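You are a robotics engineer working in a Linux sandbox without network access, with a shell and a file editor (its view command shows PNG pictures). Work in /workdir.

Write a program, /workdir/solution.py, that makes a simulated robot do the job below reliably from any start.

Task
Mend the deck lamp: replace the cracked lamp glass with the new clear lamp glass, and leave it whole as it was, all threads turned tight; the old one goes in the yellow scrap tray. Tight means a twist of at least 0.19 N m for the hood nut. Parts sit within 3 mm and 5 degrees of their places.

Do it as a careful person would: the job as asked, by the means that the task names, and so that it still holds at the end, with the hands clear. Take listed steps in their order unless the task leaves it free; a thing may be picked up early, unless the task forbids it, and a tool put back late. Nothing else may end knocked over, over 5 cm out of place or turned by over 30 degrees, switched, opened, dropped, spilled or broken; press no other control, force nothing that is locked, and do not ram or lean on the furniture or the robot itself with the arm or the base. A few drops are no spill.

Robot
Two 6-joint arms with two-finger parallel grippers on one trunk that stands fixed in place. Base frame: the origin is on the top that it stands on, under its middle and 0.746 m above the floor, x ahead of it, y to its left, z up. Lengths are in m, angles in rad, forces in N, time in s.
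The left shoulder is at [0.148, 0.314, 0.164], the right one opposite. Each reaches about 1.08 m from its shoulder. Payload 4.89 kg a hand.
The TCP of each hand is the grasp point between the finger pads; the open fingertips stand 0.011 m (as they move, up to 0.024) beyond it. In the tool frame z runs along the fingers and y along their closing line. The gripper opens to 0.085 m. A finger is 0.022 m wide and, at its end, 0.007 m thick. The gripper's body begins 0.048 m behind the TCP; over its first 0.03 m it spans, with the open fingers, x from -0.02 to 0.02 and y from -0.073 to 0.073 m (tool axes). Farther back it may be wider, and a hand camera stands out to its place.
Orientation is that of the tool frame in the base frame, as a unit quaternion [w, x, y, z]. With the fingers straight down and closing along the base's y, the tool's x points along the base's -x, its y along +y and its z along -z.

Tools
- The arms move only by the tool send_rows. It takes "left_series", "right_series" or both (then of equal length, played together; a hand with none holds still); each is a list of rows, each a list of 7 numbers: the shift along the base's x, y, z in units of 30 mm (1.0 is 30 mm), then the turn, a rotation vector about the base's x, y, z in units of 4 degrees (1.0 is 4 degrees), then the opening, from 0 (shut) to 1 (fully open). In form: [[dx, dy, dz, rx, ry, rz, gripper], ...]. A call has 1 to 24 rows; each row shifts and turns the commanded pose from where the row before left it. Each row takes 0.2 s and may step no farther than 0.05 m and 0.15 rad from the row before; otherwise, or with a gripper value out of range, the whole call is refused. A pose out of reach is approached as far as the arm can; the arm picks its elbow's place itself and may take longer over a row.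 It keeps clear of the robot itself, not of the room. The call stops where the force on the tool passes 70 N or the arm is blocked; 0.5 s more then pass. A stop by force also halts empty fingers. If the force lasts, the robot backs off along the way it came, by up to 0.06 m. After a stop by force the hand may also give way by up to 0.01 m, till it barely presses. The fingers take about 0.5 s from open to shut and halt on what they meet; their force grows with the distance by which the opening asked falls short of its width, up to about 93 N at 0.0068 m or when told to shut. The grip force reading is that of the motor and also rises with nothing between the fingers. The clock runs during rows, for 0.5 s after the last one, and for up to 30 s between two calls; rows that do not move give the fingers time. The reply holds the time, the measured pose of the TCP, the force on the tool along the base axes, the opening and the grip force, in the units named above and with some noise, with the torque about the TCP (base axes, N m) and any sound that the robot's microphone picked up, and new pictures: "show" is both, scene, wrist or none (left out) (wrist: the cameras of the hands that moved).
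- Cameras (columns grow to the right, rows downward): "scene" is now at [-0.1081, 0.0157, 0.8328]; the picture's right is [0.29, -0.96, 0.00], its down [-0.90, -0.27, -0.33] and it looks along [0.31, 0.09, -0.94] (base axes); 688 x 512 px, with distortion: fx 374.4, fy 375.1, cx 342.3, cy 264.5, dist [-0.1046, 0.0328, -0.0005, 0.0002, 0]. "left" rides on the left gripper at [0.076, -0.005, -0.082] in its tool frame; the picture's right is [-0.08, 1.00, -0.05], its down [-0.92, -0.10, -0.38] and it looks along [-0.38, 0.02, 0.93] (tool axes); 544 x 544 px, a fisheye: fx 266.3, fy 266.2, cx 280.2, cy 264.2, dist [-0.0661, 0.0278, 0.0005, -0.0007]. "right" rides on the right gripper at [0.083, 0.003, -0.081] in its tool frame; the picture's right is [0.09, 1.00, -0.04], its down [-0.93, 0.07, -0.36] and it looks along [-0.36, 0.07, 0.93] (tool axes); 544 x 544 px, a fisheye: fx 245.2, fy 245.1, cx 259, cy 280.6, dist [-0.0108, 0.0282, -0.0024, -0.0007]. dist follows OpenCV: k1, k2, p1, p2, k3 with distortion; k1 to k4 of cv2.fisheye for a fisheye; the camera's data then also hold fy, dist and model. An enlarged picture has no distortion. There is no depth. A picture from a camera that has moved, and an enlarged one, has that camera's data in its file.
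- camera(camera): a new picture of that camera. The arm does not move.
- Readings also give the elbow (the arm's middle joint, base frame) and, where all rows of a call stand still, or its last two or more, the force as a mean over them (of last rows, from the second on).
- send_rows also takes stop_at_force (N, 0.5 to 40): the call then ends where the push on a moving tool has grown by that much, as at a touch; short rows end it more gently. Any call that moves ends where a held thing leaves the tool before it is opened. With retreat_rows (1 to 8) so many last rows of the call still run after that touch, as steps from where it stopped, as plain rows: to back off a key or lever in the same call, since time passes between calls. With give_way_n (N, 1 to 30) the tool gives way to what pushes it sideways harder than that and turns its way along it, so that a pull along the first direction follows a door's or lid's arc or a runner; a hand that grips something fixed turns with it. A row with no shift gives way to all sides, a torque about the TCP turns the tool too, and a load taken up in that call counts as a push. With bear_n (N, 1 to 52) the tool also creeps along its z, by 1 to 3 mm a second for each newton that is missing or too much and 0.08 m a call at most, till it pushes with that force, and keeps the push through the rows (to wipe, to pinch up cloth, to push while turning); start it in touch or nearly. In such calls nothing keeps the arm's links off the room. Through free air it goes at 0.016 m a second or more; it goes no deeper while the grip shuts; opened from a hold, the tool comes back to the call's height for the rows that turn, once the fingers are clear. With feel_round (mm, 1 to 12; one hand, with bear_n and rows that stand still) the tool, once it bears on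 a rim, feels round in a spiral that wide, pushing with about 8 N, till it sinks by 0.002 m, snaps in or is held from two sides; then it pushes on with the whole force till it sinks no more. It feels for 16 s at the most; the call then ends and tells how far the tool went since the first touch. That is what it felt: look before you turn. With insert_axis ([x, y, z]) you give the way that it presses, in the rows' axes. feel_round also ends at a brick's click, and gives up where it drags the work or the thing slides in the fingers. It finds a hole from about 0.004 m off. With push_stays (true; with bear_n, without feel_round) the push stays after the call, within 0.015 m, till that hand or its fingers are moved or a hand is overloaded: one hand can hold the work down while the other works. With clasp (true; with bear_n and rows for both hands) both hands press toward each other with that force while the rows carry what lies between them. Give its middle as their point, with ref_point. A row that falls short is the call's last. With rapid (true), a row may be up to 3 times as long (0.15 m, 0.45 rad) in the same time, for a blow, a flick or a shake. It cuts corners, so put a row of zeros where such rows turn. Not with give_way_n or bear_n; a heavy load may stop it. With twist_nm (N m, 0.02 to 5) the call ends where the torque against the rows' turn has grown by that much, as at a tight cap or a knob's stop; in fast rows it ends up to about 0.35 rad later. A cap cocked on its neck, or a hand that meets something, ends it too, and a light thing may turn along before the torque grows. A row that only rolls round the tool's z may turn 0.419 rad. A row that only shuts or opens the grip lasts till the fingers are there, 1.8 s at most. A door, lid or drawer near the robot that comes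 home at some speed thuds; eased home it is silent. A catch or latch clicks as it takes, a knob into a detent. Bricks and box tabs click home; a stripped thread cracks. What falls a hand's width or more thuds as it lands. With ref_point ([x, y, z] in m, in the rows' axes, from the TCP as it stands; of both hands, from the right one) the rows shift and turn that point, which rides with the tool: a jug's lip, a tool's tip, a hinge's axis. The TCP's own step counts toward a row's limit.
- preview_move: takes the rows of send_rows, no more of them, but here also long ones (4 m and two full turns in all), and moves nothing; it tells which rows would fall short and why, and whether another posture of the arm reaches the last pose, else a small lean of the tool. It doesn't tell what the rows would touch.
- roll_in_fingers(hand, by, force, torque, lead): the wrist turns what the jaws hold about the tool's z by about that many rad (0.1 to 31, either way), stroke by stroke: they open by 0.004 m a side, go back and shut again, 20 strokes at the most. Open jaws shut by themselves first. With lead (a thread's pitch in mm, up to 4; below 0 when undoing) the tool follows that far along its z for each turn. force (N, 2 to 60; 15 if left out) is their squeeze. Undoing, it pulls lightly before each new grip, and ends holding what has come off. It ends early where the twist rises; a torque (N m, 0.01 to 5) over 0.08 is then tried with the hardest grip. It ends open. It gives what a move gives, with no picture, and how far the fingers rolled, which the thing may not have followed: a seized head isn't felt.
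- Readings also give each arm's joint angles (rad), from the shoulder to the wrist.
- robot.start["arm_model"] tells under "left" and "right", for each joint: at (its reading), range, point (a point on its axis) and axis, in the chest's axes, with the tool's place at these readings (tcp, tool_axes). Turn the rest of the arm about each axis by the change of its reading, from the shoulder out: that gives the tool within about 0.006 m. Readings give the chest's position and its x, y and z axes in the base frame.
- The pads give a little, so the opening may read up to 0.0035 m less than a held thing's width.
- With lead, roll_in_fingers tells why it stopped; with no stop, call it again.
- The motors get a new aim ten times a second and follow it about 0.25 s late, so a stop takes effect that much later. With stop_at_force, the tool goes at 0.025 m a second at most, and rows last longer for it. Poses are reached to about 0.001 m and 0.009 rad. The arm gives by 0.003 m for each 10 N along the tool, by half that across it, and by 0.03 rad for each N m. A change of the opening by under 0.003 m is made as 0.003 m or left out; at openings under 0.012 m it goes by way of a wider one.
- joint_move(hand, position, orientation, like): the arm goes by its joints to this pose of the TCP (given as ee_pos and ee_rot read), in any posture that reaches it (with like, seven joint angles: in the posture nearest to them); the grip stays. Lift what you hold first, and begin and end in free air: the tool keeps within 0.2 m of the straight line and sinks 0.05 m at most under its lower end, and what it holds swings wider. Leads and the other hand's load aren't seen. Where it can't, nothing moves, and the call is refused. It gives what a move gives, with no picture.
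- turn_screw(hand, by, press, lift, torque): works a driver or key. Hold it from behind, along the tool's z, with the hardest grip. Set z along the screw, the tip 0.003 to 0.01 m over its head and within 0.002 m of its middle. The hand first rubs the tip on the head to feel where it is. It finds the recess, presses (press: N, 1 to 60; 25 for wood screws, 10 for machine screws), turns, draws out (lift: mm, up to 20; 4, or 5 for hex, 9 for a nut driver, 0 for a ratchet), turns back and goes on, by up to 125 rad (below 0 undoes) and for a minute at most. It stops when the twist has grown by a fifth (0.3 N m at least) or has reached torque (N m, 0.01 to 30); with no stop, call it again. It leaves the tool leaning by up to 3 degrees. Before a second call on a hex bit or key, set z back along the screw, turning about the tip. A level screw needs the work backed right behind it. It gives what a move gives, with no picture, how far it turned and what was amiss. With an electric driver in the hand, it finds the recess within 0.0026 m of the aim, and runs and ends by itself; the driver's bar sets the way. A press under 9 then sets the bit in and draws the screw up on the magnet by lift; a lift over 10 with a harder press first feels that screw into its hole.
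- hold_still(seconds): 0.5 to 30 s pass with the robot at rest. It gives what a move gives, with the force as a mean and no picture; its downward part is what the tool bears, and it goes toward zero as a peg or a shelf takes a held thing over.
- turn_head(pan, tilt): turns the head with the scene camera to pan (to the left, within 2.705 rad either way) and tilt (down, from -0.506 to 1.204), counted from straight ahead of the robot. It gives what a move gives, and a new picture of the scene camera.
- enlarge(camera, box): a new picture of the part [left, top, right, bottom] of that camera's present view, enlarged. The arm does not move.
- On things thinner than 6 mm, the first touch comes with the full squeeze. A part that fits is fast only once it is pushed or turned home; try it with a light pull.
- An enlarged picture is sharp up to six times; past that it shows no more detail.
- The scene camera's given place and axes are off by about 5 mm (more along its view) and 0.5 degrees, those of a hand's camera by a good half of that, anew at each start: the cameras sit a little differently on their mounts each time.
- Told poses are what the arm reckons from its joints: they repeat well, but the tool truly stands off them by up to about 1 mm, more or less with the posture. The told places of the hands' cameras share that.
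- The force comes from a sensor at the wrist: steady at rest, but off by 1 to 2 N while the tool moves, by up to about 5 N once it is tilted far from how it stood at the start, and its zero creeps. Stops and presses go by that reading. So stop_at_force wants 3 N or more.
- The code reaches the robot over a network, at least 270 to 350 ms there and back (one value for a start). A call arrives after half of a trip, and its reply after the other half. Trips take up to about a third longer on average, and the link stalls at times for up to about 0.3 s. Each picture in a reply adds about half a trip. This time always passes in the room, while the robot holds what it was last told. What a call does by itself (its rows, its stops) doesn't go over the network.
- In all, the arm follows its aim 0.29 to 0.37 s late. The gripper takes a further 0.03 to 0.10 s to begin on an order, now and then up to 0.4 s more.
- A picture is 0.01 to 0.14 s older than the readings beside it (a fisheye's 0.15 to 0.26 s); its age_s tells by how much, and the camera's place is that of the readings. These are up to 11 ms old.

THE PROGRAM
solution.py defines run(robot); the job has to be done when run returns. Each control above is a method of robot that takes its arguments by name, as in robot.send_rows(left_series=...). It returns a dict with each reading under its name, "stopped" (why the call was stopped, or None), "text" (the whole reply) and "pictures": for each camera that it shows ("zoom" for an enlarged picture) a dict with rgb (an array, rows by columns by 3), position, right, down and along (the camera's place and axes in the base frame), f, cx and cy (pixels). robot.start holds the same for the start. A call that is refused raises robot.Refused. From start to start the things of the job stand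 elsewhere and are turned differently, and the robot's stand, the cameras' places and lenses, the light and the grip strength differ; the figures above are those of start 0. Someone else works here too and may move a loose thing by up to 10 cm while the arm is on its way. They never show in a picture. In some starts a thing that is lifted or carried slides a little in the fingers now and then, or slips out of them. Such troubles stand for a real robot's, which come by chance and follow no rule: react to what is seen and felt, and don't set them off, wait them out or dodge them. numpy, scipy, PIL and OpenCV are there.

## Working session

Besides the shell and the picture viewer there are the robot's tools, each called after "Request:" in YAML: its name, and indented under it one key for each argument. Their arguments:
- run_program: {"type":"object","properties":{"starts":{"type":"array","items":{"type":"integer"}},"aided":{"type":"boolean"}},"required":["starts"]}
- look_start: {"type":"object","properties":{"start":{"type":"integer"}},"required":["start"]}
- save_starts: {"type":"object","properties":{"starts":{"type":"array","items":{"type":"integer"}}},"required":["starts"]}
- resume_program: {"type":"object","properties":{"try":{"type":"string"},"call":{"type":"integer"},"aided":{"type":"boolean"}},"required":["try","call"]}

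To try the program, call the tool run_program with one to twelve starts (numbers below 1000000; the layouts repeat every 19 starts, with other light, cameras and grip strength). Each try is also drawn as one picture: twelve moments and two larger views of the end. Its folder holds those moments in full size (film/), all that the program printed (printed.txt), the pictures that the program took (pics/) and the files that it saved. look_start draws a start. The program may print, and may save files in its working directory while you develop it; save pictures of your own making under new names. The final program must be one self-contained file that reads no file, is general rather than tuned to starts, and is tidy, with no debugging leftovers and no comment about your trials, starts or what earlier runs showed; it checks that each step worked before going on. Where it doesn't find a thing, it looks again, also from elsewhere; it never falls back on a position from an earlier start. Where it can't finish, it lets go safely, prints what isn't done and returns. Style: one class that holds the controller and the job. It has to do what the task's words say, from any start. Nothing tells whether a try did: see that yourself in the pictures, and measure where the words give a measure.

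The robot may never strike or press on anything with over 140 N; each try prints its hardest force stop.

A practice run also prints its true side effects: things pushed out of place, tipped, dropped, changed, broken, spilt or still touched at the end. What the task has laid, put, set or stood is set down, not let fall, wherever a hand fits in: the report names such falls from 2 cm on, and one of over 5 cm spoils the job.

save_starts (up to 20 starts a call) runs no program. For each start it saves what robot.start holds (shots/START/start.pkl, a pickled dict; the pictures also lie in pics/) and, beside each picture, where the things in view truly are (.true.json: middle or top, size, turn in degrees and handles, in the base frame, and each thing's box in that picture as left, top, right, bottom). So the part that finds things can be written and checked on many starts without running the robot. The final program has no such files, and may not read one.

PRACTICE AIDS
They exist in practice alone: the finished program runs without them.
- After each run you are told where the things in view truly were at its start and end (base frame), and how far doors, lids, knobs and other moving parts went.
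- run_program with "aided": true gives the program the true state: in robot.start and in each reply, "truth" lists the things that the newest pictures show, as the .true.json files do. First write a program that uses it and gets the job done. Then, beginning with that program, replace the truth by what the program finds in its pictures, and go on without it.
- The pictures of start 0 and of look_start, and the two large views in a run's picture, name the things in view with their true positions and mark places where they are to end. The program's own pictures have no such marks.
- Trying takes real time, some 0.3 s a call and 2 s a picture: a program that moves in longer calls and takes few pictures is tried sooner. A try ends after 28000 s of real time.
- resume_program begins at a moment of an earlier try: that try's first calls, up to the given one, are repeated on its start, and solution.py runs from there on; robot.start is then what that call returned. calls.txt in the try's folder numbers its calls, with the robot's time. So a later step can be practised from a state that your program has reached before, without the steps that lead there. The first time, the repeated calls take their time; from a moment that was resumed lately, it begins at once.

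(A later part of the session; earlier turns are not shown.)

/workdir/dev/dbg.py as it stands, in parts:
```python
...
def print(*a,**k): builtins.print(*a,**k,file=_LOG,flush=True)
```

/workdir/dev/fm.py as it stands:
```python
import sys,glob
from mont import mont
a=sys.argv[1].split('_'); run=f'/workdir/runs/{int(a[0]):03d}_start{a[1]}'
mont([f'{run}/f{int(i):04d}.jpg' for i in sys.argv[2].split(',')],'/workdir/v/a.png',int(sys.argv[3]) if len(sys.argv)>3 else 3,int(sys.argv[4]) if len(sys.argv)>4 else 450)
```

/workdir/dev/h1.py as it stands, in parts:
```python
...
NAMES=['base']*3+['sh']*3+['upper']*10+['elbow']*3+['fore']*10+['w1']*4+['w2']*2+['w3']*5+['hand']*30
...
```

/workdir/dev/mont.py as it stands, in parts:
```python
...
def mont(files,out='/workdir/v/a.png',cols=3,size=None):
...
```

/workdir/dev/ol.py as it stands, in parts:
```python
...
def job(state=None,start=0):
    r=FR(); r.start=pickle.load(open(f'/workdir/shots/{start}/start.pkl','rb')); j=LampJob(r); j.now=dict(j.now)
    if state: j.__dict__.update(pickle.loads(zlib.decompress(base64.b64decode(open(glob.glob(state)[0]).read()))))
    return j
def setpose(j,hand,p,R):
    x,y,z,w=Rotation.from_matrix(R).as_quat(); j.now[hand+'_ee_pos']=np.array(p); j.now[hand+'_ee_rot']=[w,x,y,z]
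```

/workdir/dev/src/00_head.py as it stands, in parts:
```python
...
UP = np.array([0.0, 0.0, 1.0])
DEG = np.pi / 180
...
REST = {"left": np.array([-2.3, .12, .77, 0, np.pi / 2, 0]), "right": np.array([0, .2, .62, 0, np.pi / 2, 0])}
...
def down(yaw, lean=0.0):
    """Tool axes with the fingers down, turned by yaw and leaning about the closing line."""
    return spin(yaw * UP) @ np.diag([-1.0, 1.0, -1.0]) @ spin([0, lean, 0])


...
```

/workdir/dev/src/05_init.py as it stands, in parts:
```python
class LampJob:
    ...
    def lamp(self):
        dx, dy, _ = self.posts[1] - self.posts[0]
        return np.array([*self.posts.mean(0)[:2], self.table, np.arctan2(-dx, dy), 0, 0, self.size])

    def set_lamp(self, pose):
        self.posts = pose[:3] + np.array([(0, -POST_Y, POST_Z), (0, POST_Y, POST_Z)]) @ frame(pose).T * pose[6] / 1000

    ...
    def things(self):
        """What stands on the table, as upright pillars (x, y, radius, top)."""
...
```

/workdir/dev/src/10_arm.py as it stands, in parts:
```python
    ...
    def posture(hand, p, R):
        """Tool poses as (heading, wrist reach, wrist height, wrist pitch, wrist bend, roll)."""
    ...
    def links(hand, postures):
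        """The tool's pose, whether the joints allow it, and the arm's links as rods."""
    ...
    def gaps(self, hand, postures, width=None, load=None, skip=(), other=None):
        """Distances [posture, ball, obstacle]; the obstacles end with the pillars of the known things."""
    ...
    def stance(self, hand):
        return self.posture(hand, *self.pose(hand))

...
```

```bash
cd /workdir/dev && cat src/30_hand.py
```

```text
    # ---------------------------------------------------------------- the left hand

    def holds(self):
        """Poses in which the left fingertips bear on the tank and leave room for the right hand, the best first."""
        lamp, s = self.lamp(), self.size
        work = [(tip + rise * UP, down(lamp[3] + yaw * DEG)) for tip in self.posts for yaw in range(42, 139, 24) for rise in (.01, .05)]
        work = self.posture("right", np.array([p for p, _ in work]), np.array([R for _, R in work]))
        centres, radii, _ = self.balls("right", work, .034, [])
        other = np.column_stack([centres.reshape(-1, 3), np.tile(radii, len(centres))])
        angles = self.random.uniform([120, 30, 0], [200, 72, 360], (700, 3))
        for scatter in (5, 2, 0):
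            azimuth, tilt, roll = angles.T[..., None] * DEG
            z = -np.sin(tilt) * level(azimuth[:, 0]) - np.cos(tilt) * UP
            x = unit(UP - z * z[:, 2:])
            R = np.stack([x, np.cross(z, x), z], -1) @ spin(roll * UP)
            p = lamp[:3] + (.047 * s + .012) * UP + .058 * s * level(azimuth[:, 0]) - z * (tips(0) - .009)
            good = (tilt[:, 0] < 1.25) & np.all([self.links("left", self.posture("left", p + dz * UP, R))[2] for dz in (-.012, 0, .012)], 0)
            if not good.any():
                return []
            angles, p, R = angles[good], p[good], R[good]
            gaps, tank = self.gaps("left", self.posture("left", p - .012 * UP, R), 0, other=other), 6 + len(self.walls)
            gaps[:, -4:, tank] = 1
            gaps[:, -4:, tank + 1:] += .02
            gaps[:, :, [tank - 2, tank]] += .03
            gaps[:, :, 1] = np.maximum(gaps[:, :, 1], .007 + .15 * gaps[:, :, 1])
            order = np.argsort(-gaps.min((1, 2)))
            best = angles[order[:10]]
            angles = np.vstack([best, np.repeat(best, 15, 0) + self.random.normal(size=(15 * len(best), 3)) * scatter * [1, 1, 3]])
        return [(p[i], R[i]) for i in order[:40:10] if gaps[i].min() > .004]

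    def hold_lamp(self):
        """Presses the lamp on the table with the left fingertips, unless they are doing so."""
        if self.pressing():
            return
        for p, R in self.holds():
            self.let_lamp_go(rest=False)
            self.open(0, "left")
            if not self.travel("left", p + .012 * UP, R, needed=False):
                continue
            self.shift("left", [0, 0, 0], rest=2)
            self.unloaded = self.force("left")
            if self.shift("left", -.022 * UP, step=.002, stop_at_force=4):
                self.shift("left", [0, 0, 0], rest=8, bear_n=HOLD_FORCE, insert_axis=[0, 0, -1], push_stays=True)
                if self.pressing() and "leant on" not in self.now["text"]:
                    return
        raise RuntimeError("the left hand cannot hold the lamp")

    def pressing(self):
        return self.unloaded is not None and (self.force("left") - self.unloaded)[2] > .55 * HOLD_FORCE

    def let_lamp_go(self, rest=True):
        if self.unloaded is not None:
            self.unloaded = None
            self.shift("left", .026 * UP, step=.004)
            self.anchor("left")
            if rest:
                self.rest("left")

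    # ---------------------------------------------------------------- taking and putting

    def grip_point(self, name, pose):
        return pose[:3] + (self.measure(name, "depth") + tips(self.measure(name, "width"))) * UP

    def hover_point(self, name, pose):
        return pose[:3] + (self.measure(name, "top") + .042) * UP

    def grip_axes(self, name, pose, on_lamp, tried=()):
        """The turn of the hand that leaves most room for taking or putting a part at this pose, unlike those tried."""
        if name == "hood":
            yaws = pose[3] + np.radians([180, 165, 150, 135, 120, 90, 45, 0])
        elif on_lamp:
            yaws = self.lamp()[3] + np.radians([90, 100, 80, 110, 70, 120, 60])
        else:
            yaws = np.radians([90, 105, 75, 120, 60, 135, 45, 150, 30, 165, 15, 180, 0])
        choices = [down(yaw, lean) for lean in LEANS.get(name, [0]) for yaw in yaws]
        poses = [(point(name, pose), R) for R in choices for point in (self.grip_point, self.hover_point)]
        skip = (name, "posts", *self.fitted) if on_lamp else (name,)
        room = self.room("right", poses, width=self.measure(name, "width") + .014, load=[], skip=skip).reshape(-1, 2).min(1)
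        again = [sum(np.abs(R - old).max() < .1 for old in tried) for R in choices]
        return choices[(np.minimum(room, .018) - .01 * np.array(again)).argmax()]

    def surround(self, name):
        """Finds a part from above and lowers the open fingers around it; returns its pose."""
        self.open(self.measure(name, "width") + .014)
        tried = []
        for _ in range(6):
            guess, on_lamp = self.place(name), name in self.fitted
            self.travel("right", self.hover_point(name, guess), self.grip_axes(name, guess, on_lamp, tried))
            pose = self.find(self.shape(name), guess, [.012, .012, .009, .15 * (name == "hood")])
            if pose is None:
                self.sight_lamp_again() if on_lamp else self.search(name, guess)
                continue
            self.note(name, pose)
            p, R = self.grip_point(name, pose), self.grip_axes(name, pose, on_lamp, tried)
            self.travel("right", self.hover_point(name, pose) - .008 * UP, R)
            if not self.line("right", p, R, step=.005, stop_at_force=5) and np.linalg.norm(self.pose()[0] - p) < .003:
                seen = self.find(self.shape(name), pose, [.003, .003, .002, .03 * (name == "hood")])
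                if seen is not None:
                    return seen
            else:
                tried.append(R)
            self.line("right", self.hover_point(name, pose))
        raise RuntimeError(f"the fingers do not get around the {name}")

    def note(self, name, pose):
        """Keeps where a part was seen; a part on the lamp tells where the lamp is."""
        if name not in self.fitted:
            self.loose[name] = pose
        elif name in NUTS:
            self.posts[NUTS.index(name), :2] = pose[:2]
        else:
            self.posts[:, :2] += pose[:2] - self.lamp()[:2]

    def close(self, name, squeeze):
        self.squeeze["right"] = squeeze
        return self.row(width=self.measure(name, "width"))

    def lift(self, name, pose):
        """Grips the part between the fingers and lifts it; returns whether it came along."""
        on_lamp = name in self.fitted
        self.send("right", [self.close(name, .005)])
        p, R = self.pose()
        if name != "hood":
            pose = np.array([*pose[:3], np.arctan2(R[1, 0], R[0, 0]), *pose[4:]])
        rise = self.seat(name)[2] + self.measure(name, "free") - pose[2] if on_lamp else .008
        if not self.holding() or self.shift("right", rise * UP, step=.003, stop_at_force=4 if name in NUTS else 14):
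            self.line("right", p, step=.003, stop_at_force=10)
            self.open(self.measure(name, "width") + .01)
            return False
        self.fitted.discard(name)
        self.loose.pop(name, None)
        self.held = name, R.T @ (pose[:3] - p), R.T @ frame(pose)
        self.load["right"] = [(*(self.held[1] + self.held[2] @ [0, y, z]), r) for y, z, r in self.measure(name, "balls")]
        self.shift("right", (.045 if on_lamp and "glass" in name else .012) * UP, step=.012)
        return True

    def tool_pose(self, goal, yaw):
        """The pose of the tool at which the held part stands upright at the goal, with this yaw."""
        _, offset, axes = self.held
        R = spin(yaw * UP) @ axes.T
        return goal[:3] - R @ offset, R

    def carry(self, goal, yaw, rise):
        """Brings the held part above a goal; returns whether it is still in the fingers."""
        p, R = self.tool_pose(goal, yaw)
        return self.holding() and self.travel("right", p + rise * UP, R) and self.sight_held()

    def lower(self, goal, yaw, rise):
        """Lowers the held part till it bears, slowly from this height on; returns how far above the goal it ends."""
        p, R = self.tool_pose(goal, yaw)
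        self.line("right", np.array([*p[:2], self.pose()[0][2]]), R)
        if not self.line("right", p + rise * UP, R, step=.005, stop_at_force=4):
            self.shift("right", -(rise + .004) * UP, step=.0015, stop_at_force=4)
        return self.pose()[0][2] - p[2]

    def release(self, leave=True):
        """Opens the fingers; returns where the part is by the hand's reckoning."""
        name, offset, axes = self.held
        p, R = self.pose()
        pose = np.array([*(p + R @ offset), Rotation.from_matrix(R @ axes).as_euler("ZXY")[0], 0, 0, self.size])
        self.held = None
        self.open(self.measure(name, "width") + .01)
        if leave:
            self.line("right", np.array([*p[:2], self.hover_point(name, pose)[2]]), step=.012)
        return pose

    def free_spot(self, name):
        """A pose for a part on the bare table, near the lamp but in nobody's way."""
        space = ndimage.distance_transform_edt(self.bare)[::4, ::4].ravel() * CELL
        points = GRID[::4, ::4].reshape(-1, 3) + self.table * UP
        pillars = np.array([q for key, group in self.things().items() for q in np.array(group) + [0, 0, .03 * ("glass" in key), 0]])
        space = np.min([space, (cdist(points[:, :2], pillars[:, :2]) - pillars[:, 2]).min(1),
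                        (points @ self.leaflet[:, :3].T - self.leaflet[:, 3]).max(1)], 0)
        points = points[(space > (.09 if name == "hood" else .05)) & (points[:, 0] > .1) & (points[:, 1] < self.posts[1, 1])]
        points = points[np.argsort(np.linalg.norm(points - self.posts[0], axis=1))] + self.measure(name, "foot") * UP
        for some in np.array_split(points, len(points) // 40 + 1):
            goal = self.reachable(name, some, [150, 120] if name == "hood" else [90], .025)
            if goal is not None:
                return goal
        raise RuntimeError(f"there is no room to lay down the {name}")

    def tray_spot(self, name):
        """A pose for a part near the middle of the tray."""
        points = GRID[np.linalg.norm(GRID[..., :2] - self.tray.mean((0, 1)), axis=-1) < .08]
        depth = np.array([self.in_tray(point) for point in points])
        cost = .1 * np.linalg.norm(points[:, :2] - self.things()["tray"][0][:2], axis=1) - depth
        points = points[np.argsort(cost)][:np.count_nonzero(depth > .04)] + (self.table + .004 + self.measure(name, "foot")) * UP
        goal = self.reachable(name, points[::3], [90, 120, 60], .018, ("tray",))
        if goal is None:
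            raise RuntimeError("the tray is out of reach")
        return goal

    def in_tray(self, point):
        """How far inside the tray's rim a point is."""
        return cv2.pointPolygonTest(self.tray * 1000, (float(point[0] * 1000), float(point[1] * 1000)), True) / 1000

    def reachable(self, name, points, yaws, margin, skip=()):
        """The first pose of the held part at these points for which the arm has room, or None."""
        turn = Rotation.from_matrix(down(0) @ self.held[2]).as_euler("ZXY")[0]
        goals = np.array([[*point, yaw * DEG + turn, 0, 0, self.size] for point in points for yaw in yaws])
        if not len(goals):
            return None
        poses = [self.tool_pose(goal[:3] + dz * UP, goal[3]) for goal in goals for dz in (-.006, .05)]
        good = self.room("right", poses, width=self.measure(name, "width") + .014, load=[], skip=skip).reshape(-1, 2).min(1) > margin
        return goals[good.argmax()] if good.any() else None

    def lay_down(self, name):
        """Sets the held part on the table, or the cracked glass in the tray; returns whether it got there."""
        scrap = name == "cracked glass"
        for _ in range(4):
            goal = self.tray_spot(name) if scrap else self.free_spot(name)
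            if not self.carry(goal, goal[3], .055 if scrap else .025):
                return False
            if not scrap or self.over_tray(goal):
                if abs(self.lower(goal, goal[3], .006)) < .0035:
                    self.loose[name] = self.release()
                    return True
                self.shift("right", .05 * UP)
            if not self.rest("right"):
                return False
            self.map_table()
        raise RuntimeError(f"the {name} cannot be set down")

    def over_tray(self, goal):
        """Whether the hand's camera shows the tray around a goal."""
        known = self.tray
        there = self.spot_tray(self.picture("right")) and self.in_tray(goal) > .03
        self.tray = known
        return there

    def put_on(self, name):
        """Puts the held part on the lamp; returns whether it got there."""
        ends = [NUTS.index(name)] if name in NUTS else [0, 1] if name == "hood" else []
        slack = .0095 * self.size if name in NUTS else .0015
        for attempt in range(7):
            R = self.grip_axes(name, self.seat(name), True)
            turn = 0 if name == "hood" else Rotation.from_matrix(R @ self.held[2]).as_euler("ZXY")[0] - self.lamp()[3]
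            rise = .052 if name in NUTS else .06
            if not self.carry(self.seat(name), self.lamp()[3] + turn, rise):
                return False
            if not self.sight_lamp(ends):
                self.sight_lamp_again()
                continue
            goal = self.seat(name)
            goal[:3] += .0008 * (attempt > 1) * level(attempt * 2.5)
            left = self.lower(goal, goal[3] + turn, self.measure(name, "free"))
            if left < slack and self.holding():
                self.release(leave=name not in NUTS)
                self.fitted.add(name)
                return True
            self.shift("right", (rise - left) * UP, step=.006)
        raise RuntimeError(f"the {name} does not go on the lamp")

    def bring(self, name, put, prepare=None):
        """Takes a part and puts it somewhere; looks for it again if it is lost on the way."""
        for _ in range(5):
            if not self.lift(name, prepare(name) if prepare and name in self.fitted else self.surround(name)):
                continue
            if put(name):
                return
            self.search(name, self.release())
        raise RuntimeError(f"the {name} could not be moved")

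    # ---------------------------------------------------------------- the nuts

    def turning_room(self, name, yaws):
        """Whether the open hand has room around a nut on the lamp, for each of these yaws."""
        poses = [(self.grip_point(name, self.seat(name)), down(yaw)) for yaw in yaws]
        return self.room("right", poses, width=.036, load=[], skip=("posts", *self.fitted)) > .003

    def swing(self, name):
        """The yaws between which the hand that is around a nut can turn, the lower one first."""
        for least in (30 * DEG, 10 * DEG):
            R, ends = self.aim["right"][1], []
            for step in (-6 * DEG, 6 * DEG):
                yaws = np.arctan2(-R[1, 0], -R[0, 0]) + step * np.arange(18)
                clear = self.turning_room(name, yaws) & ((yaws - self.lamp()[3] - np.pi / 2) / step < 8.2)
                rows = [self.row(turn=step * UP)] * (np.r_[clear[1:], False].argmin() + 1)
                while len(rows) > 1 and "right hand would fall short" in self.call("preview_move", right_series=rows):
                    rows.pop()
                ends.append(yaws[len(rows) - 1])
            if ends[1] - ends[0] > least:
                return np.array(ends)
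            self.surround_anew(name)
        raise RuntimeError(f"the hand has no room to turn the {name}")

    def surround_anew(self, name):
        self.shift("right", .03 * UP, step=.005)
        return self.surround(name)

    def jolted(self):
        """Whether the right hand has met something hard or has been pushed off its aim."""
        met = any(word in (self.now.get("stopped") or "") for word in ("limit", "blocked"))
        return met or np.linalg.norm(self.pose()[0] - self.aim["right"][0]) > .0035

    def sight_nut(self, name, pose):
        """Opens the fingers around a nut on its post and returns its pose; after a jolt, they come down on it anew."""
        jolted = self.jolted()
        self.open(self.measure(name, "width") + (.014 if jolted else .008))
        seen = None if jolted else self.find(NUT, pose, [.004, .004, .003])
        if seen is None:
            seen = self.surround_anew(name)
        self.note(name, seen)
        return seen

    def wind_back(self, name, pose, yaw):
        """Rows that open the fingers and take them to this yaw, centred on the nut."""
        here, axes = self.aim["right"]
        turn = Rotation.from_matrix(down(yaw) @ axes.T).as_rotvec()
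        roll = axes[:, 2] * (turn @ axes[:, 2])
        count = int(np.linalg.norm(roll) / .41) + 1
        self.squeeze["right"] = 0.0
        rows = [self.row(width=self.measure(name, "width") + .008)] + [self.row(turn=roll / count)] * count
        rest = Rotation.from_matrix(down(yaw) @ (spin(roll) @ axes).T).as_rotvec()
        return rows + [self.row(shift=self.grip_point(name, pose) - here, turn=rest)]

    def turn(self, name, pose, rounds, step=None, squeeze=.0045, push=0.0, **limit):
        """Turns a nut up its thread by strokes, slowly if given a step; returns its pose and whether it resisted."""
        self.hold_lamp()
        yaws = self.swing(name)
        angle = np.clip(2 * np.pi * rounds, -np.ptp(yaws), np.ptp(yaws))
        lead, count = PITCH * angle / (2 * np.pi), int(abs(angle) / (step or .41)) + 1
        for _ in range(round(rounds * PITCH / lead)):
            rows = self.wind_back(name, pose, yaws.mean() - angle / 2) + [self.close(name, squeeze)]
            stroke = [self.row(shift=bool(step) * (lead - push) / count * UP, turn=angle / count * UP)] * count
            if step:
                stopped = self.send("right", rows) or self.send("right", stroke, **limit)
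            else:
                stopped = self.send("right", rows + stroke)
            pose, resisted = pose + [0, 0, lead, 0, 0, 0, 0], "torque" in stopped or self.now["right_wrist_torque"][2] > .1
            if resisted or "reach" in stopped or self.jolted():
                break
        return self.sight_nut(name, pose), resisted

    def unscrew(self, name):
        """Breaks a nut loose and turns it till it rises no more; returns its pose, with the fingers around it."""
        self.hold_lamp()
        pose = self.surround(name)
        for _ in range(4):
            if pose[2] - self.seat(name)[2] < .002:
                pose = self.turn(name, pose, .125, step=.035, squeeze=.012)[0]
            for _ in range(14):
                before = pose[2]
                pose = self.turn(name, pose, 1.1)[0]
                if pose[2] - before < .4 * PITCH:
                    break
            if pose[2] - self.seat(name)[2] > .003:
                self.send("right", self.wind_back(name, pose, self.swing(name).mean()))
                return pose
        raise RuntimeError(f"the {name} does not come off")

    def screw_down(self, name):
        """Runs the nut between the fingers down its thread and tightens it."""
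        pose = self.seat(name)
        pose[2] += self.pose()[0][2] - self.grip_point(name, pose)[2]
        pose = self.sight_nut(name, pose)
        first, tries = pose[2], 0
        for _ in range(30):
            left = (pose[2] - self.seat(name)[2]) / PITCH
            if left > 2 and first - pose[2] < .4 * PITCH:
                pose, resisted = self.turn(name, pose, -.3, step=.075, push=.0005, twist_nm=.15)
            elif left > .8:
                pose, resisted = self.turn(name, pose, -min(left - .55, 1.1))
            else:
                pose, resisted = self.turn(name, pose, -.3, step=.075, twist_nm=.15)
            if resisted and pose[2] - self.seat(name)[2] > .002:
                pose = self.turn(name, pose, .3, step=.075)[0]
            elif resisted:
                if self.tighten(name, pose):
                    return
                pose, tries = self.sight_nut(name, pose), tries + 1
                if tries == 3:
                    break
        raise RuntimeError(f"the {name} does not get tight")

    def tighten(self, name, pose, times=2):
        """Turns a nut till the wrist has felt the full twist so many times; returns False if it still runs free."""
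        yaw, felt = self.swing(name) @ [.35, .65], 0
        for attempt in range(8):
            self.hold_lamp()
            self.send("right", self.wind_back(name, pose, yaw))
            stopped = self.call("roll_in_fingers", hand="right", by=.3, force=30, torque=TIGHT)["stopped"]
            self.aim["right"] = self.pose()
            felt += "torque asked" in (stopped or "")
            pose = self.sight_nut(name, pose)
            if felt == times or not felt and attempt == 4:
                break
        if felt:
            self.line("right", self.hover_point(name, pose), step=.012)
        return felt > 0
```

```bash
cd /workdir/dev && cat sl.sh; grep -n "STEP" ../runs/037_start36/log.txt | head -20; awk '/STEP 7/,0' ../runs/037_start36/log.txt | bash sl.sh | cut -c1-230 | head -90
```

```text
#!/bin/bash
# short log
sed 's/stopped in row/STOP/; s/(right hand): the//; s/(left hand): the//; s/screw_down\.//g; s/tighten.tighten/tighten/; s/hold_lamp.hold_lamp/hold/; s/put_on.put_on/put_on/; s/force on the tool changed.*/touch/; s/torque grew.*/TWIST/; s/ a\[[^]]* 0.0 0.0\] s[0-9.]*//; s/ \[[ 0-9.-]*\] F/ F/; s/  */ /g'
```

```bash
cd /workdir/dev && cat ../runs/037_start38/log.txt | bash sl.sh | cut -c1-230 | head -90
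```

```text
=== 0 raise the arms
1 [4] raise_arms l p[380.9 490.9 692.5] y36.7 F[0.2 0. 0.2] T-0.03 w85.3 g0 
2 [8] raise_arms r p[359.5 -285.6 542.1] y-0.0 F[ 0. 0. -0.4] T0.0 w85.3 g0 
=== 1 find the lamp
3 [9] survey_lamp.open r p[359.9 -286.6 542.1] y-0.0 F[ 0.1 -0.1 -0.3] T0.02 w50.5 g0 
5 FIND WHOLE_LAMP s ok 0.69 [15.1 151.4 0.0] d[4.4 2.5 0.0] 
 LEAF [347.9 243.2 0.0] 0.5916864684231528
 TRAY True ((162.0, -118.0), (140.0, 164.0), 90.0)
7 FIND GLASS s ok 0.77 [14.1 288.2 75.2] d[-1.0 -13.2 0.0] err[-8.9 -2.8 5.2] y-46 t0
8 FIND GLASS s ok 0.77 [14.2 288.1 75.2] d[0.2 -0.1 0.0] err[-8.8 -2.9 5.2] y-46 t0
9 [19] survey_lamp.swing_left l p[94.1 583.5 692.2] y131.8 F[ 0.4 0.4 -0.3] T0.01 w85.3 g0 
10 [24] survey_lamp.calibrate.view_nuts.travel r p[14.3 151.8 211.5] y96.6 F[ 0.1 -0.3 -0.1] T0.01 w50.5 g0 
11 FIND NUT r ok 0.70 [32.9 99.4 130.8] d[11.6 2.3 -7.4] err[2.9 0.4 -2.2] y-84 t0
12 FIND NUT r ok 0.73 [20.7 208.1 131.4] d[0.3 0.1 0.5] err[3.7 -0.9 -1.6] y-84 t0
13 [29] survey_lamp.calibrate.view_nuts.travel r p[27.0 154.5 204.5] y176.6 F[ 0. 0.1 -0.1] T0.01 w50.5 g0 
14 FIND NUT r ok 0.80 [30.6 102.8 130.5] d[-2.3 3.4 -0.4] err[0.6 3.8 -2.5] y-84 t0
15 FIND NUT r ok 0.73 [19.0 211.6 131.4] d[-1.4 3.6 0.6] err[2.0 2.6 -1.6] y-84 t0
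16 [32] survey_lamp.open r p[27.1 154.5 204.6] y176.4 F[ 0. 0.3 -0.1] T0.02 w50.5 g0 
17 [37] survey_lamp.rest.travel r p[359.7 -286.1 541.3] y0.2 F[ 0.7 -0.3 -0.6] T0.0 w50.5 g0 
19 FIND WHOLE_LAMP s ok 0.69 [16.1 152.7 -7.4] d[4.1 2.0 0.0] 
 LEAF [351.7 245.5 -7.4] 0.8090152032620432
 TRAY True ((164.0, -120.0), (144.0, 168.0), 90.0)
21 FIND GLASS s ok 0.77 [15.1 290.6 68.5] d[-1.0 -12.1 0.0] err[-7.9 -0.4 -1.5] y-46 t0
22 FIND GLASS s ok 0.80 [15.2 290.5 68.5] d[0.1 -0.1 0.0] err[-7.8 -0.5 -1.5] y-46 t0
23 [44] survey_lamp.swing_left l p[94.0 583.6 692.2] y131.7 F[ 0.4 0.3 -0.1] T0.01 w85.3 g0 
24 [49] survey_lamp.calibrate.view_nuts.travel r p[16.3 152.9 205.0] y96.5 F[ 0.6 -0.4 0.1] T0.01 w50.5 g0 
25 FIND NUT r ok 0.69 [32.8 99.5 129.5] d[10.3 1.6 -2.6] err[2.8 0.5 -3.5] y-84 t0
26 FIND NUT r ok 0.72 [20.7 209.4 129.7] d[0.7 0.3 0.3] err[3.7 0.4 -3.3] y-84 t0
27 [54] survey_lamp.calibrate.view_nuts.travel r p[27.2 154.5 202.4] y176.8 F[ 0.2 -0.4 0.1] T0.01 w50.5 g0 
28 FIND NUT r ok 0.81 [30.3 102.6 129.1] d[-2.5 3.0 -0.4] err[0.3 3.6 -3.9] y-84 t0
29 FIND NUT r ok 0.72 [18.6 212.2 130.4] d[-1.5 3.1 0.9] err[1.6 3.2 -2.6] y-84 t0
30 [57] survey_lamp.open r p[27.1 154.5 202.5] y176.6 F[ 0.2 -0.4 0. ] T0.01 w50.5 g0 
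31 [62] survey_lamp.rest.travel r p[360.5 -286.6 541.5] y-0.2 F[ 0.4 -0.3 -0.2] T0.01 w50.5 g0 
33 FIND WHOLE_LAMP s ok 0.69 [16.3 153.1 -9.9] d[4.2 2.0 0.0] 
 LEAF [353.2 246.1 -9.9] 0.8075801281742181
 TRAY True ((164.0, -120.0), (144.0, 168.0), 90.0)
35 FIND GLASS s ok 0.79 [15.5 291.5 66.2] d[-0.9 -11.6 0.0] err[-7.5 0.5 -3.8] y-46 t0
36 FIND GLASS s ok 0.81 [15.5 291.4 66.2] d[0.0 -0.1 0.0] err[-7.5 0.4 -3.8] y-46 t0
37 [70] survey_lamp.swing_left l p[94.0 583.6 692.2] y131.7 F[ 0.4 0.5 -0. ] T0.01 w85.3 g0 
38 [75] survey_lamp.calibrate.view_nuts.travel r p[16.3 152.4 203.6] y96.6 F[ 0.7 -0.7 0.1] T0.02 w50.5 g0 
39 FIND NUT r ok 0.69 [32.8 99.7 129.0] d[10.3 1.5 -0.8] err[2.8 0.7 -4.0] y-84 t0
40 FIND NUT r ok 0.73 [20.7 209.9 129.3] d[0.2 0.2 0.2] err[3.7 0.9 -3.7] y-84 t0
41 [80] survey_lamp.calibrate.view_nuts.travel r p[27.4 153.9 202.5] y176.4 F[-0.1 -0.6 -0.4] T0.01 w50.5 g0 
42 FIND NUT r ok 0.81 [29.8 102.2 128.9] d[-3.0 2.5 -0.1] err[-0.2 3.2 -4.1] y-84 t0
43 FIND NUT r ok 0.73 [18.0 212.4 129.6] d[-2.5 2.7 0.5] err[1.0 3.4 -3.4] y-84 t0
44 [82] survey_lamp.open r p[27.3 153.9 202.5] y176.4 F[ 0.1 -0.4 -0.1] T0.01 w50.5 g0 
45 [88] survey_lamp.rest.travel r p[360.5 -286.5 541.5] y0.1 F[ 0. -1. -0.1] T0.01 w50.5 g0 
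Traceback (most recent call last):
 File "solution.py", line 1283, in run
 step()
 ~~~~^^
 File "solution.py", line 1365, in run
 def run(): log(f'=== {i} {t}'); self.dump(f's{i}'); s()
 ~^^
 File "solution.py", line 1156, in survey_lamp
 raise RuntimeError("the nuts are not to be seen clearly")
RuntimeError: the nuts are not to be seen clearly

46 [89] let_go.let_go.lift_hand.open r p[360.4 -286.5 541.6] y0.1 F[ 0.1 -0.6 -0.2] T-0.01 w58.3 g0 
47 [93] let_go.let_go.lift_hand.shift r p[360.4 -286.5 601.3] y0.1 F[ 0.2 -0.6 -0.1] T0.01 w58.3 g0 
```

```bash
cd /workdir/dev && cat ol.py h1.py; ls ../runs/037_start38 | head -30; awk '/=== 7/,0' ../runs/037_start36/log.txt | bash sl.sh | cut -c1-200 | head -70
```

```text
"""offline helper: load a state dump + poses"""
import pickle,base64,zlib,glob,numpy as np,sys
src=''.join(open(f).read() for f in sorted(glob.glob('/workdir/dev/src/*.py')))
exec(src)
np.set_printoptions(precision=4, suppress=True, linewidth=170)
class FR: pass
def job(state=None,start=0):
    r=FR(); r.start=pickle.load(open(f'/workdir/shots/{start}/start.pkl','rb')); j=LampJob(r); j.now=dict(j.now)
    if state: j.__dict__.update(pickle.loads(zlib.decompress(base64.b64decode(open(glob.glob(state)[0]).read()))))
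    return j
def setpose(j,hand,p,R):
    x,y,z,w=Rotation.from_matrix(R).as_quat(); j.now[hand+'_ee_pos']=np.array(p); j.now[hand+'_ee_rot']=[w,x,y,z]
from ol import *
import json
LAY={}
for s in list(range(9))+list(range(10,19)):
    T=sum([json.load(open(f)) if isinstance(json.load(open(f)),list) else json.load(open(f))['things'] for f in glob.glob(f'/workdir/shots/{s}/pics/*.true.json')],[])
    LAY[s]={t['name']:t for t in T}
def setup(s):
    j=job(None,s); L=LAY[s]; h=L['lamp hood']; j.table=L['cracked lamp glass']['foot_top_z'][0]; a,b=L['cracked lamp glass']['foot_top_z']; j.size=(b-a)/.086; j.table=b-.136*j.size
    j.set_lamp(np.array([*h['centre'][:2],j.table,(h['yaw']+90)*DEG,0,0,j.size]))
    if 'clear lamp glass' in L: j.loose['clear glass']=np.array([*L['clear lamp glass']['centre'][:2],j.table+.086*j.size,0,0,0,j.size])
    j.spot_leaflet(dict(j.lenses['scene'])); j.spot_tray(dict(j.lenses['scene']))
    for h in SIDE: setpose(j,h,*j.links(h,REST[h])[:2])
    return j
NAMES=['base']*3+['sh']*3+['upper']*10+['elbow']*3+['fore']*10+['w1']*4+['w2']*2+['w3']*5+['hand']*30
if __name__=='__main__':
  for s in LAY:
    j=setup(s); H=j.holds(); lamp=j.lamp()
    if not H: print(s,'none'); continue
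    b,rb,_=j.balls('left',j.posture('left',*H[0]),0)
    work=[(tip + rise * UP, down(lamp[3] + yaw * DEG)) for tip in j.posts for yaw in range(42, 139, 24) for rise in (.01, .05)]
    a,ra,_=j.balls('right',j.posture('right',np.array([p for p,_ in work]),np.array([R for _,R in work])),.034)
    D=(np.linalg.norm(a[:,:,None]-b,axis=-1)-ra[:,None]-rb).min(0); o={}
    for i in range(len(ra)):
        for m in range(len(rb)): k=NAMES[i]+'-L'+NAMES[m]; o[k]=min(o.get(k,1),D[i,m])
    print(s,lamp[:2],j.posture('left',*H[0]).round(2),[(k,int(v*1000)) for k,v in sorted(o.items(),key=lambda x:x[1])[:4]])
calls.txt
f0005.jpg
f0007.jpg
f0008.jpg
f0011.jpg
f0012.jpg
f0014.jpg
f0015.jpg
f0019.jpg
f0021.jpg
f0022.jpg
f0025.jpg
f0026.jpg
f0028.jpg
f0029.jpg
f0033.jpg
f0035.jpg
f0036.jpg
f0039.jpg
f0040.jpg
f0042.jpg
f0043.jpg
film
film.png
log.txt
pics
printed.txt
solution.py
state_0000_s0.b64
state_0002_s1.b64
=== 7 take off the cracked glass
195 [415] surround.open r p[328.4 -208.8 100.1] y150.1 F[-1.1 0.4 0.3] T0.0 w73.9 g0 
196 [419] surround.travel r p[157.2 120.7 169.5] y105.9 F[-0.8 0.9 0.2] T0.03 w73.9 g0 
197 FIND GLASS r ok 0.85 [156.9 120.3 128.1] d[0.0 -0.3 -0.2] err[-0.1 -0.7 0.1] y-94 t0
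198 [421] surround.travel r p[157.1 120.6 161.9] y105.9 F[-0.3 0.8 0.6] T0.02 w73.9 g0 
199 [424] surround.line.shift r p[156.9 120.6 118.7] y105.8 F[0. 1.8 0.2] T-0.01 w73.9 g0 
200 FIND GLASS r ok 0.78 [156.6 120.5 128.2] d[-0.3 0.2 0.1] err[-0.4 -0.5 0.2] y-94 t0
201 [426] lift r p[156.8 120.7 119.1] y105.7 F[-0.2 1.4 1.3] T0.02 w59.6 g26 
202 [428] lift.shift r p[156.9 120.6 132.7] y105.7 F[-0.1 2. -0.8] T-0.02 w59.6 g26 
203 [430] lift.shift r p[156.8 120.7 177.5] y105.7 F[ 0.3 0.9 -0.2] T-0.02 w59.6 g26 
204 [434] lay_down.carry.travel r p[144.4 -167.3 128.4] y89.9 F[ 0.5 1.5 -0.4] T0.0 w59.6 g26 
205 FIND GLASS r ok 0.77 [144.4 -167.8 137.1] a[-90.1 -0.3 -0.1] s0.993 d[0.2 -0.3 -0.4] err[-0.6 0.2 0.1] y-110 t0
 TRAY True ((133.25787353515625, -190.98614501953125), (101.89092254638672, 169.66610717773438), 86.72950744628906)
207 [440] lay_down.rest.travel r p[360.4 -285.6 542.3] y-0.0 F[-0.1 0. -0.2] T0.0 w59.6 g26 
 TRAY True ((136.37643432617188, -167.10586547851562), (150.93873596191406, 174.2544708251953), 85.60128784179688)
209 [446] lay_down.carry.travel r p[147.8 -168.1 128.6] y90.0 F[-0.3 1.6 0.3] T0.04 w59.6 g26 
210 FIND GLASS r ok 0.77 [148.3 -168.1 137.7] a[-89.9 -0.0 0.3] s0.993 d[0.5 0.6 0.5] err[0.3 -0.1 -1.3] y-110 t0
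 TRAY True ((133.14114379882812, -189.16470336914062), (104.00045776367188, 168.73231506347656), 85.60128784179688)
212 [452] lay_down.rest.travel r p[359.9 -285.5 542.1] y-0.2 F[-0.3 -0.2 -1. ] T-0.01 w59.6 g26 
 TRAY True ((136.32745361328125, -167.08853149414062), (151.3972625732422, 174.01370239257812), 86.18592071533203)
214 [457] lay_down.carry.travel r p[139.6 -168.3 128.1] y89.8 F[ 0.3 1.2 -0.1] T0.02 w59.6 g26 
215 FIND GLASS r ok 0.76 [139.9 -168.6 137.2] a[-90.1 0.2 0.1] s0.993 d[-0.2 -0.3 -0.0] err[-0.1 -0.6 -0.8] y-110 t1
 TRAY True ((133.11676025390625, -190.365478515625), (102.0257797241211, 168.9980010986328), 85.91438293457031)
217 [463] lay_down.rest.travel r p[360.3 -286.2 542.5] y0.1 F[-0.3 0.4 -1.4] T-0.01 w58.8 g22 
 TRAY True ((136.5525360107422, -167.1595458984375), (151.45448303222656, 173.66114807128906), 86.42366790771484)
219 [469] lay_down.carry.travel r p[146.9 -168.0 127.8] y90.0 F[-0.1 0.9 0.3] T0.02 w58.8 g22 
220 FIND GLASS r ok 0.73 [147.2 -166.7 136.6] a[-89.9 -0.1 -0.5] s0.993 d[0.0 1.6 -0.3] err[-0.8 0.3 -0.4] y-114 t1
 TRAY True ((133.28231811523438, -189.32937622070312), (103.69367218017578, 169.0391082763672), 85.60128784179688)
222 [475] lay_down.rest.travel r p[360.4 -286.1 541.9] y-0.1 F[-0.6 0.9 -0.6] T0.0 w58.8 g22 
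 TRAY True ((136.45135498046875, -167.23011779785156), (151.663330078125, 173.74761962890625), 86.18592071533203)
Traceback (most recent call last):
 File "solution.py", line 1283, in run
 step()
 ~~~~^^
 File "solution.py", line 1365, in run
 def run(): log(f'=== {i} {t}'); self.dump(f's{i}'); s()
 ~^^
 File "solution.py", line 1213, in remove
 self.bring(name, self.lay_down, self.unscrew if name in NUTS else None)
 ~~~~~~~~~~^^^^^^^^^^^^^^^^^^^^^^^^^^^^^^^^^^^^^^^^^^^^^^^^^^^^^^^^^^^^^
 File "solution.py", line 970, in bring
 if put(name):
 ~~~^^^^^^
 File "solution.py", line 933, in lay_down
 raise RuntimeError(f"the {name} cannot be set down")
RuntimeError: the cracked glass cannot be set down

224 [480] empty_hand.lay_down.carry.travel r p[143.8 -169.6 128.3] y90.0 F[0. 0.9 0.7] T0.02 w58.8 g22 
225 FIND GLASS r ok 0.72 [144.1 -168.2 137.3] a[-89.9 0.1 -0.2] s0.993 d[0.0 0.1 0.2] err[0.1 -0.2 -0.7] y-114 t0
 TRAY True ((133.48275756835938, -190.79310607910156), (101.70654296875, 170.05899047851562), 86.633544921875)
227 [486] empty_hand.lay_down.rest.travel r p[360.5 -286.0 542.1] y0.1 F[-0.8 0.9 0.6] T0.01 w58.5 g21 
 TRAY True ((136.30458068847656, -167.73602294921875), (152.75367736816406, 173.84280395507812), 85.91438293457031)
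229 [492] empty_hand.lay_down.carry.travel r p[144.1 -169.6 128.1] y89.8 F[-0.3 0.9 0.3] T0.03 w58.5 g22 
230 FIND GLASS r ok 0.74 [144.3 -166.9 133.5] a[-90.2 -0.1 -3.5] s0.993 d[-0.2 1.3 -3.7] err[0.3 2.1 -2.5] y-116 t4
 TRAY True ((133.41116333007812, -188.24368286132812), (105.73062133789062, 169.28298950195312), 85.91438293457031)
232 [494] lay_down.lower.line.shift r p[144.2 -170.2 128.2] y89.7 F[-0.9 1.3 -0.4] T0.03 w58.5 g21 
233 [497] lay_down.lower.line.shift r p[144.2 -170.3 83.3] y89.7 F[1.1 1.3 0.5] T-0.01 w58.5 g21 
234 [499] empty_hand.lay_down.lower.shift r p[144.5 -170.3 77.6] y89.7 F[-1.2 0.5 1.8] T0.04 w58.5 g21 STOP 6 touch
235 [500] empty_hand.lay_down.release.open r p[144.5 -170.3 77.6] y89.7 F[-1. 0.6 1.3] T0.05 w70.0 g0 
236 [502] lay_down.release.line.shift r p[144.2 -170.3 125.5] y89.7 F[-0.5 0.1 -0.4] T0.02 w70.0 g0 
237 [503] let_go.let_go.lift_hand.open r p[144.2 -170.4 125.3] y89.7 F[-0.4 0.5 -0.5] T0.01 w78.1 g0 
238 [507] let_go.let_go.lift_hand.shift r p[144.0 -170.3 185.7] y89.7 F[-0.3 1. 0. ] T0.01 w78.1 g0 
239 [509] let_go.let_go.let_lamp_go.shift l p[87.4 134.1 76.8] y94.4 F[ 0.6 1.2 -0.8] T-0.18 w0.0 g54 
```

```bash
cd /workdir/dev && awk '/=== 7/,0' ../runs/037_start44/log.txt | bash sl.sh | cut -c1-200 | head -40; grep -n TRAY ../runs/037_start*/log.txt | grep -c False
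```

```text
=== 7 take off the cracked glass
269 [537] surround.open r p[358.9 -158.8 103.9] y119.7 F[ 0.6 -1.2 -0.7] T0.03 w74.7 g0 
270 [541] surround.travel r p[135.3 137.0 174.9] y90.8 F[ 1.6 -1.2 0.6] T-0.01 w74.7 g0 
 L [-1.2 -0.2 28.2]
271 FIND GLASS r ok 0.75 [135.9 137.1 132.6] d[0.0 0.2 -0.1] err[-0.1 0.1 0.6] y-89 t0
272 [543] surround.travel r p[135.7 136.9 167.1] y90.9 F[ 1.3 -1.2 0.1] T0.01 w74.7 g0 
273 [546] surround.line.shift r p[135.6 137.0 123.5] y90.9 F[ 1.4 -1.1 0.4] T0.0 w74.7 g0 
274 FIND GLASS r ok 0.78 [136.1 137.1 132.6] d[0.2 -0.1 -0.1] err[0.1 0.1 0.6] y-89 t0
275 [548] lift r p[135.5 137.0 123.7] y90.9 F[ 1.3 -1.2 0.7] T0.01 w58.8 g20 
276 [550] lift.shift r p[135.4 136.4 137.4] y90.9 F[ 1.1 -1.4 -2.8] T-0.01 w58.8 g20 
277 [552] lift.shift r p[135.4 136.7 182.5] y90.9 F[ 2.2 -0.7 -2.8] T-0.06 w58.8 g20 
278 [556] lay_down.carry.travel r p[138.5 -148.3 131.4] y89.9 F[ 1.7 -0.8 -2.8] T-0.03 w58.8 g19 
279 FIND GLASS r ok 0.77 [138.8 -148.4 140.7] a[-90.1 -0.2 0.2] s1.000 d[-0.3 -0.1 0.5] err[-0.2 -0.4 0.7] y-90 t0
 TRAY True ((132.0, -174.0), (160.0, 92.0), 0.0)
281 [562] lay_down.rest.travel r p[360.0 -286.3 542.1] y0.3 F[ 1. -1. -4.1] T0.05 w58.8 g19 
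 TRAY True ((140.0, -150.0), (140.0, 176.0), 90.0)
283 [568] lay_down.carry.travel r p[139.1 -148.0 132.5] y90.3 F[ 1.4 -0.9 -1.9] T0.02 w58.8 g19 
284 FIND GLASS r ok 0.74 [139.1 -148.1 141.6] a[-89.5 0.2 0.2] s1.000 d[-0.3 -0.1 -0.3] err[0.1 -0.1 -0.4] y-89 t1
 TRAY True ((132.0, -174.0), (92.0, 160.0), 90.0)
286 [574] lay_down.rest.travel r p[359.7 -286.6 542.3] y0.1 F[ 0.5 -1. -3.9] T0.03 w58.8 g20 
 TRAY True ((140.0, -150.0), (140.0, 176.0), 90.0)
288 [579] lay_down.carry.travel r p[139.7 -147.5 132.9] y90.2 F[ 1.4 -2.1 -2.9] T0.01 w58.8 g20 
289 FIND GLASS r ok 0.77 [139.8 -147.9 141.8] a[-89.7 0.2 -0.0] s1.000 d[0.1 -0.3 -0.2] err[-0.2 0.1 -0.2] y-90 t0
 TRAY True ((131.95413208007812, -175.51376342773438), (90.86737823486328, 161.9862518310547), 88.26429748535156)
291 [585] lay_down.rest.travel r p[360.0 -286.4 542.8] y0.3 F[ 1.5 -0.5 -3.8] T0.05 w58.8 g20 
 TRAY True ((140.0, -150.0), (140.0, 176.0), 90.0)
293 [591] lay_down.carry.travel r p[139.6 -147.7 132.5] y90.1 F[ 1.9 -1.8 -2.2] T-0.01 w58.8 g20 
294 FIND GLASS r ok 0.77 [140.0 -148.1 141.8] a[-89.8 0.2 0.2] s1.000 d[0.3 0.0 0.4] err[0.0 -0.1 -0.2] y-90 t1
 TRAY True ((132.0, -174.0), (160.0, 92.0), 0.0)
296 [597] lay_down.rest.travel r p[360.2 -286.2 541.8] y0.1 F[ 1.3 -1.1 -3.2] T0.06 w58.8 g19 
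 TRAY True ((140.0, -150.0), (140.0, 176.0), 90.0)
Traceback (most recent call last):
 File "solution.py", line 1283, in run
 step()
 ~~~~^^
 File "solution.py", line 1365, in run
 def run(): log(f'=== {i} {t}'); self.dump(f's{i}'); s()
 ~^^
 File "solution.py", line 1213, in remove
 self.bring(name, self.lay_down, self.unscrew if name in NUTS else None)
0
```

```bash
cd /workdir/dev && ls ../runs/037_start44/pics | grep right | head; ls ../runs/037_start36/pics | grep right | head -4; cat mont.py
```

```text
000_right.json
000_right.png
322_right.json
322_right.png
328_right.json
328_right.png
333_right.json
333_right.png
338_right.json
338_right.png
000_right.json
000_right.png
244_right.json
244_right.png
import sys,cv2,glob,numpy as np,os
def mont(files,out='/workdir/v/a.png',cols=3,size=None):
    ims=[cv2.imread(f) if isinstance(f,str) else f for f in files]
    if size: ims=[cv2.resize(i,None,fx=size/max(i.shape[:2]),fy=size/max(i.shape[:2]),interpolation=cv2.INTER_AREA) for i in ims]
    H=max(i.shape[0] for i in ims); W=max(i.shape[1] for i in ims)
    rows=(len(ims)+cols-1)//cols; M=np.zeros((rows*H,cols*W,3),np.uint8)
    for k,(i,f) in enumerate(zip(ims,files)):
        i=i.copy()
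        if isinstance(f,str): cv2.putText(i,os.path.basename(f)[:-4],(5,18),0,.6,(255,255,0),2)
        M[k//cols*H:k//cols*H+i.shape[0],k%cols*W:k%cols*W+i.shape[1]]=i
    cv2.imwrite(out,M)
if __name__=='__main__':
    a=sys.argv[1].split('_')
    run=glob.glob(f'/workdir/runs/{int(a[0]):03d}_start'+(a[1] if len(a)>1 else '*'))[0]
    ids=[int(x) for x in sys.argv[2].split(',')]
    files=sum([sorted(glob.glob(f'{run}/pics/{i:03d}_*.png')) for i in ids],[])
    mont(files,'/workdir/v/a.png',int(sys.argv[3]) if len(sys.argv)>3 else 3,int(sys.argv[4]) if len(sys.argv)>4 else 450)
```

```bash
cd /workdir/dev && python3 -c "
from mont import mont
mont(['../runs/037_start44/pics/322_right.png','../runs/037_start36/pics/244_right.png'],cols=2)"
```

```text
(no output)
```

View /workdir/v/a.png

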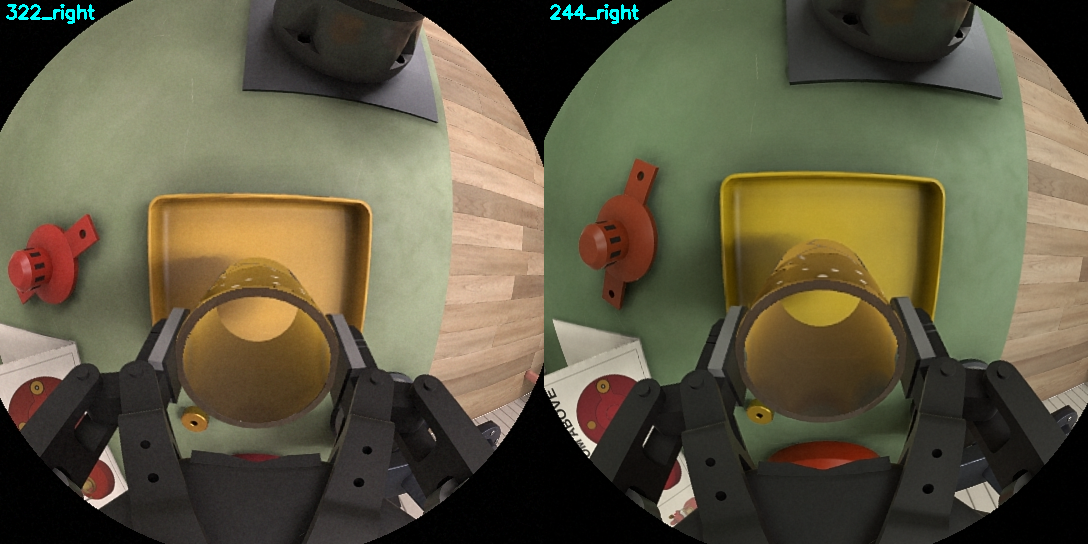

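```bash
cd /workdir/dev && cat > t38.py <<'E'
from h1 import *
j=job('../runs/037_start38/state_0002_s1.b64',0)
j.size=.875; j.table=-.007
j.set_lamp(np.array([.016,.1527,j.table,6.6*DEG,0,0,j.size]))
setpose(j,'right',*j.links('right',REST['right'])[:2])
setpose(j,'left',np.array([.094,.5836,.6922]),down(131.7*DEG))
print(j.stance('left'))
cols=['own','other','mast','leaf','w','w','w','table']+[k for k,g in j.things().items() if k not in ('posts',*j.fitted) for _ in g]
for along, rise, yaw in ((0, .075, 90), (0, .035, 48), (0, .035, 132), (0, .03, 90),(.5,.075,90),(.5,.075,170)):
    o=[]
    for share in along+np.array([-.45,-.3,-.15,0,.15,.3,.45,.6,1]):
        p,R=j.posts[0] + share * (j.posts[1] - j.posts[0]) + rise * UP, down(j.lamp()[3] + yaw * DEG)
        g=j.gaps('right',j.posture('right',p[None],R[None]),skip=('posts',*j.fitted),width=.05)[0]
        b,c=np.unravel_index(g.argmin(),g.shape); o.append(f'{int(g.min()*1000)}{NAMES[b]}{b}-{cols[c]}')
    print(along,rise,yaw,*o)
E
python3 t38.py; grep -h "view_nuts.travel" ../runs/03[5-7]_start{0,19}/log.txt | bash sl.sh | cut -c1-120; python3 fm.py 037_48 299,310 2 500
```

```text
[ 2.2964 -0.0002  0.7702 -0.      1.5708  0.0022]
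0 0.075 90 -1hand45-mast 12hand45-mast 20w233-mast 16w233-mast 15w233-mast 16w233-mast 21w233-mast 28w233-mast 56w233-mast
0 0.035 48 -22hand41-mast -28hand41-mast -25hand41-mast -15hand41-mast -2hand41-mast 9w233-mast 14w233-mast 22w233-mast 51w233-mast
0 0.035 132 -15hand45-mast -9hand45-mast 1hand45-mast 8w233-mast 7w233-mast 9w233-mast 14w233-mast 22w233-mast 51w233-mast
0 0.03 90 -6hand45-mast 8hand45-mast 11w233-mast 7w233-mast 6w233-mast 8w233-mast 13w233-mast 21w233-mast 50w233-mast
0.5 0.075 90 15w233-mast 15w233-mast 18w233-mast 23w233-mast 31w233-mast 41w233-mast 52w233-mast 64w233-mast 79hand50-other
0.5 0.075 170 15w233-mast 15w233-mast 18w233-mast 23w233-mast 31w233-mast 41w233-mast 52w233-mast 64w233-mast 55hand48-othergrep: ../runs/03[5-7]_start0/log.txt: No such file or directory
grep: ../runs/03[5-7]_start19/log.txt: No such file or directory
```

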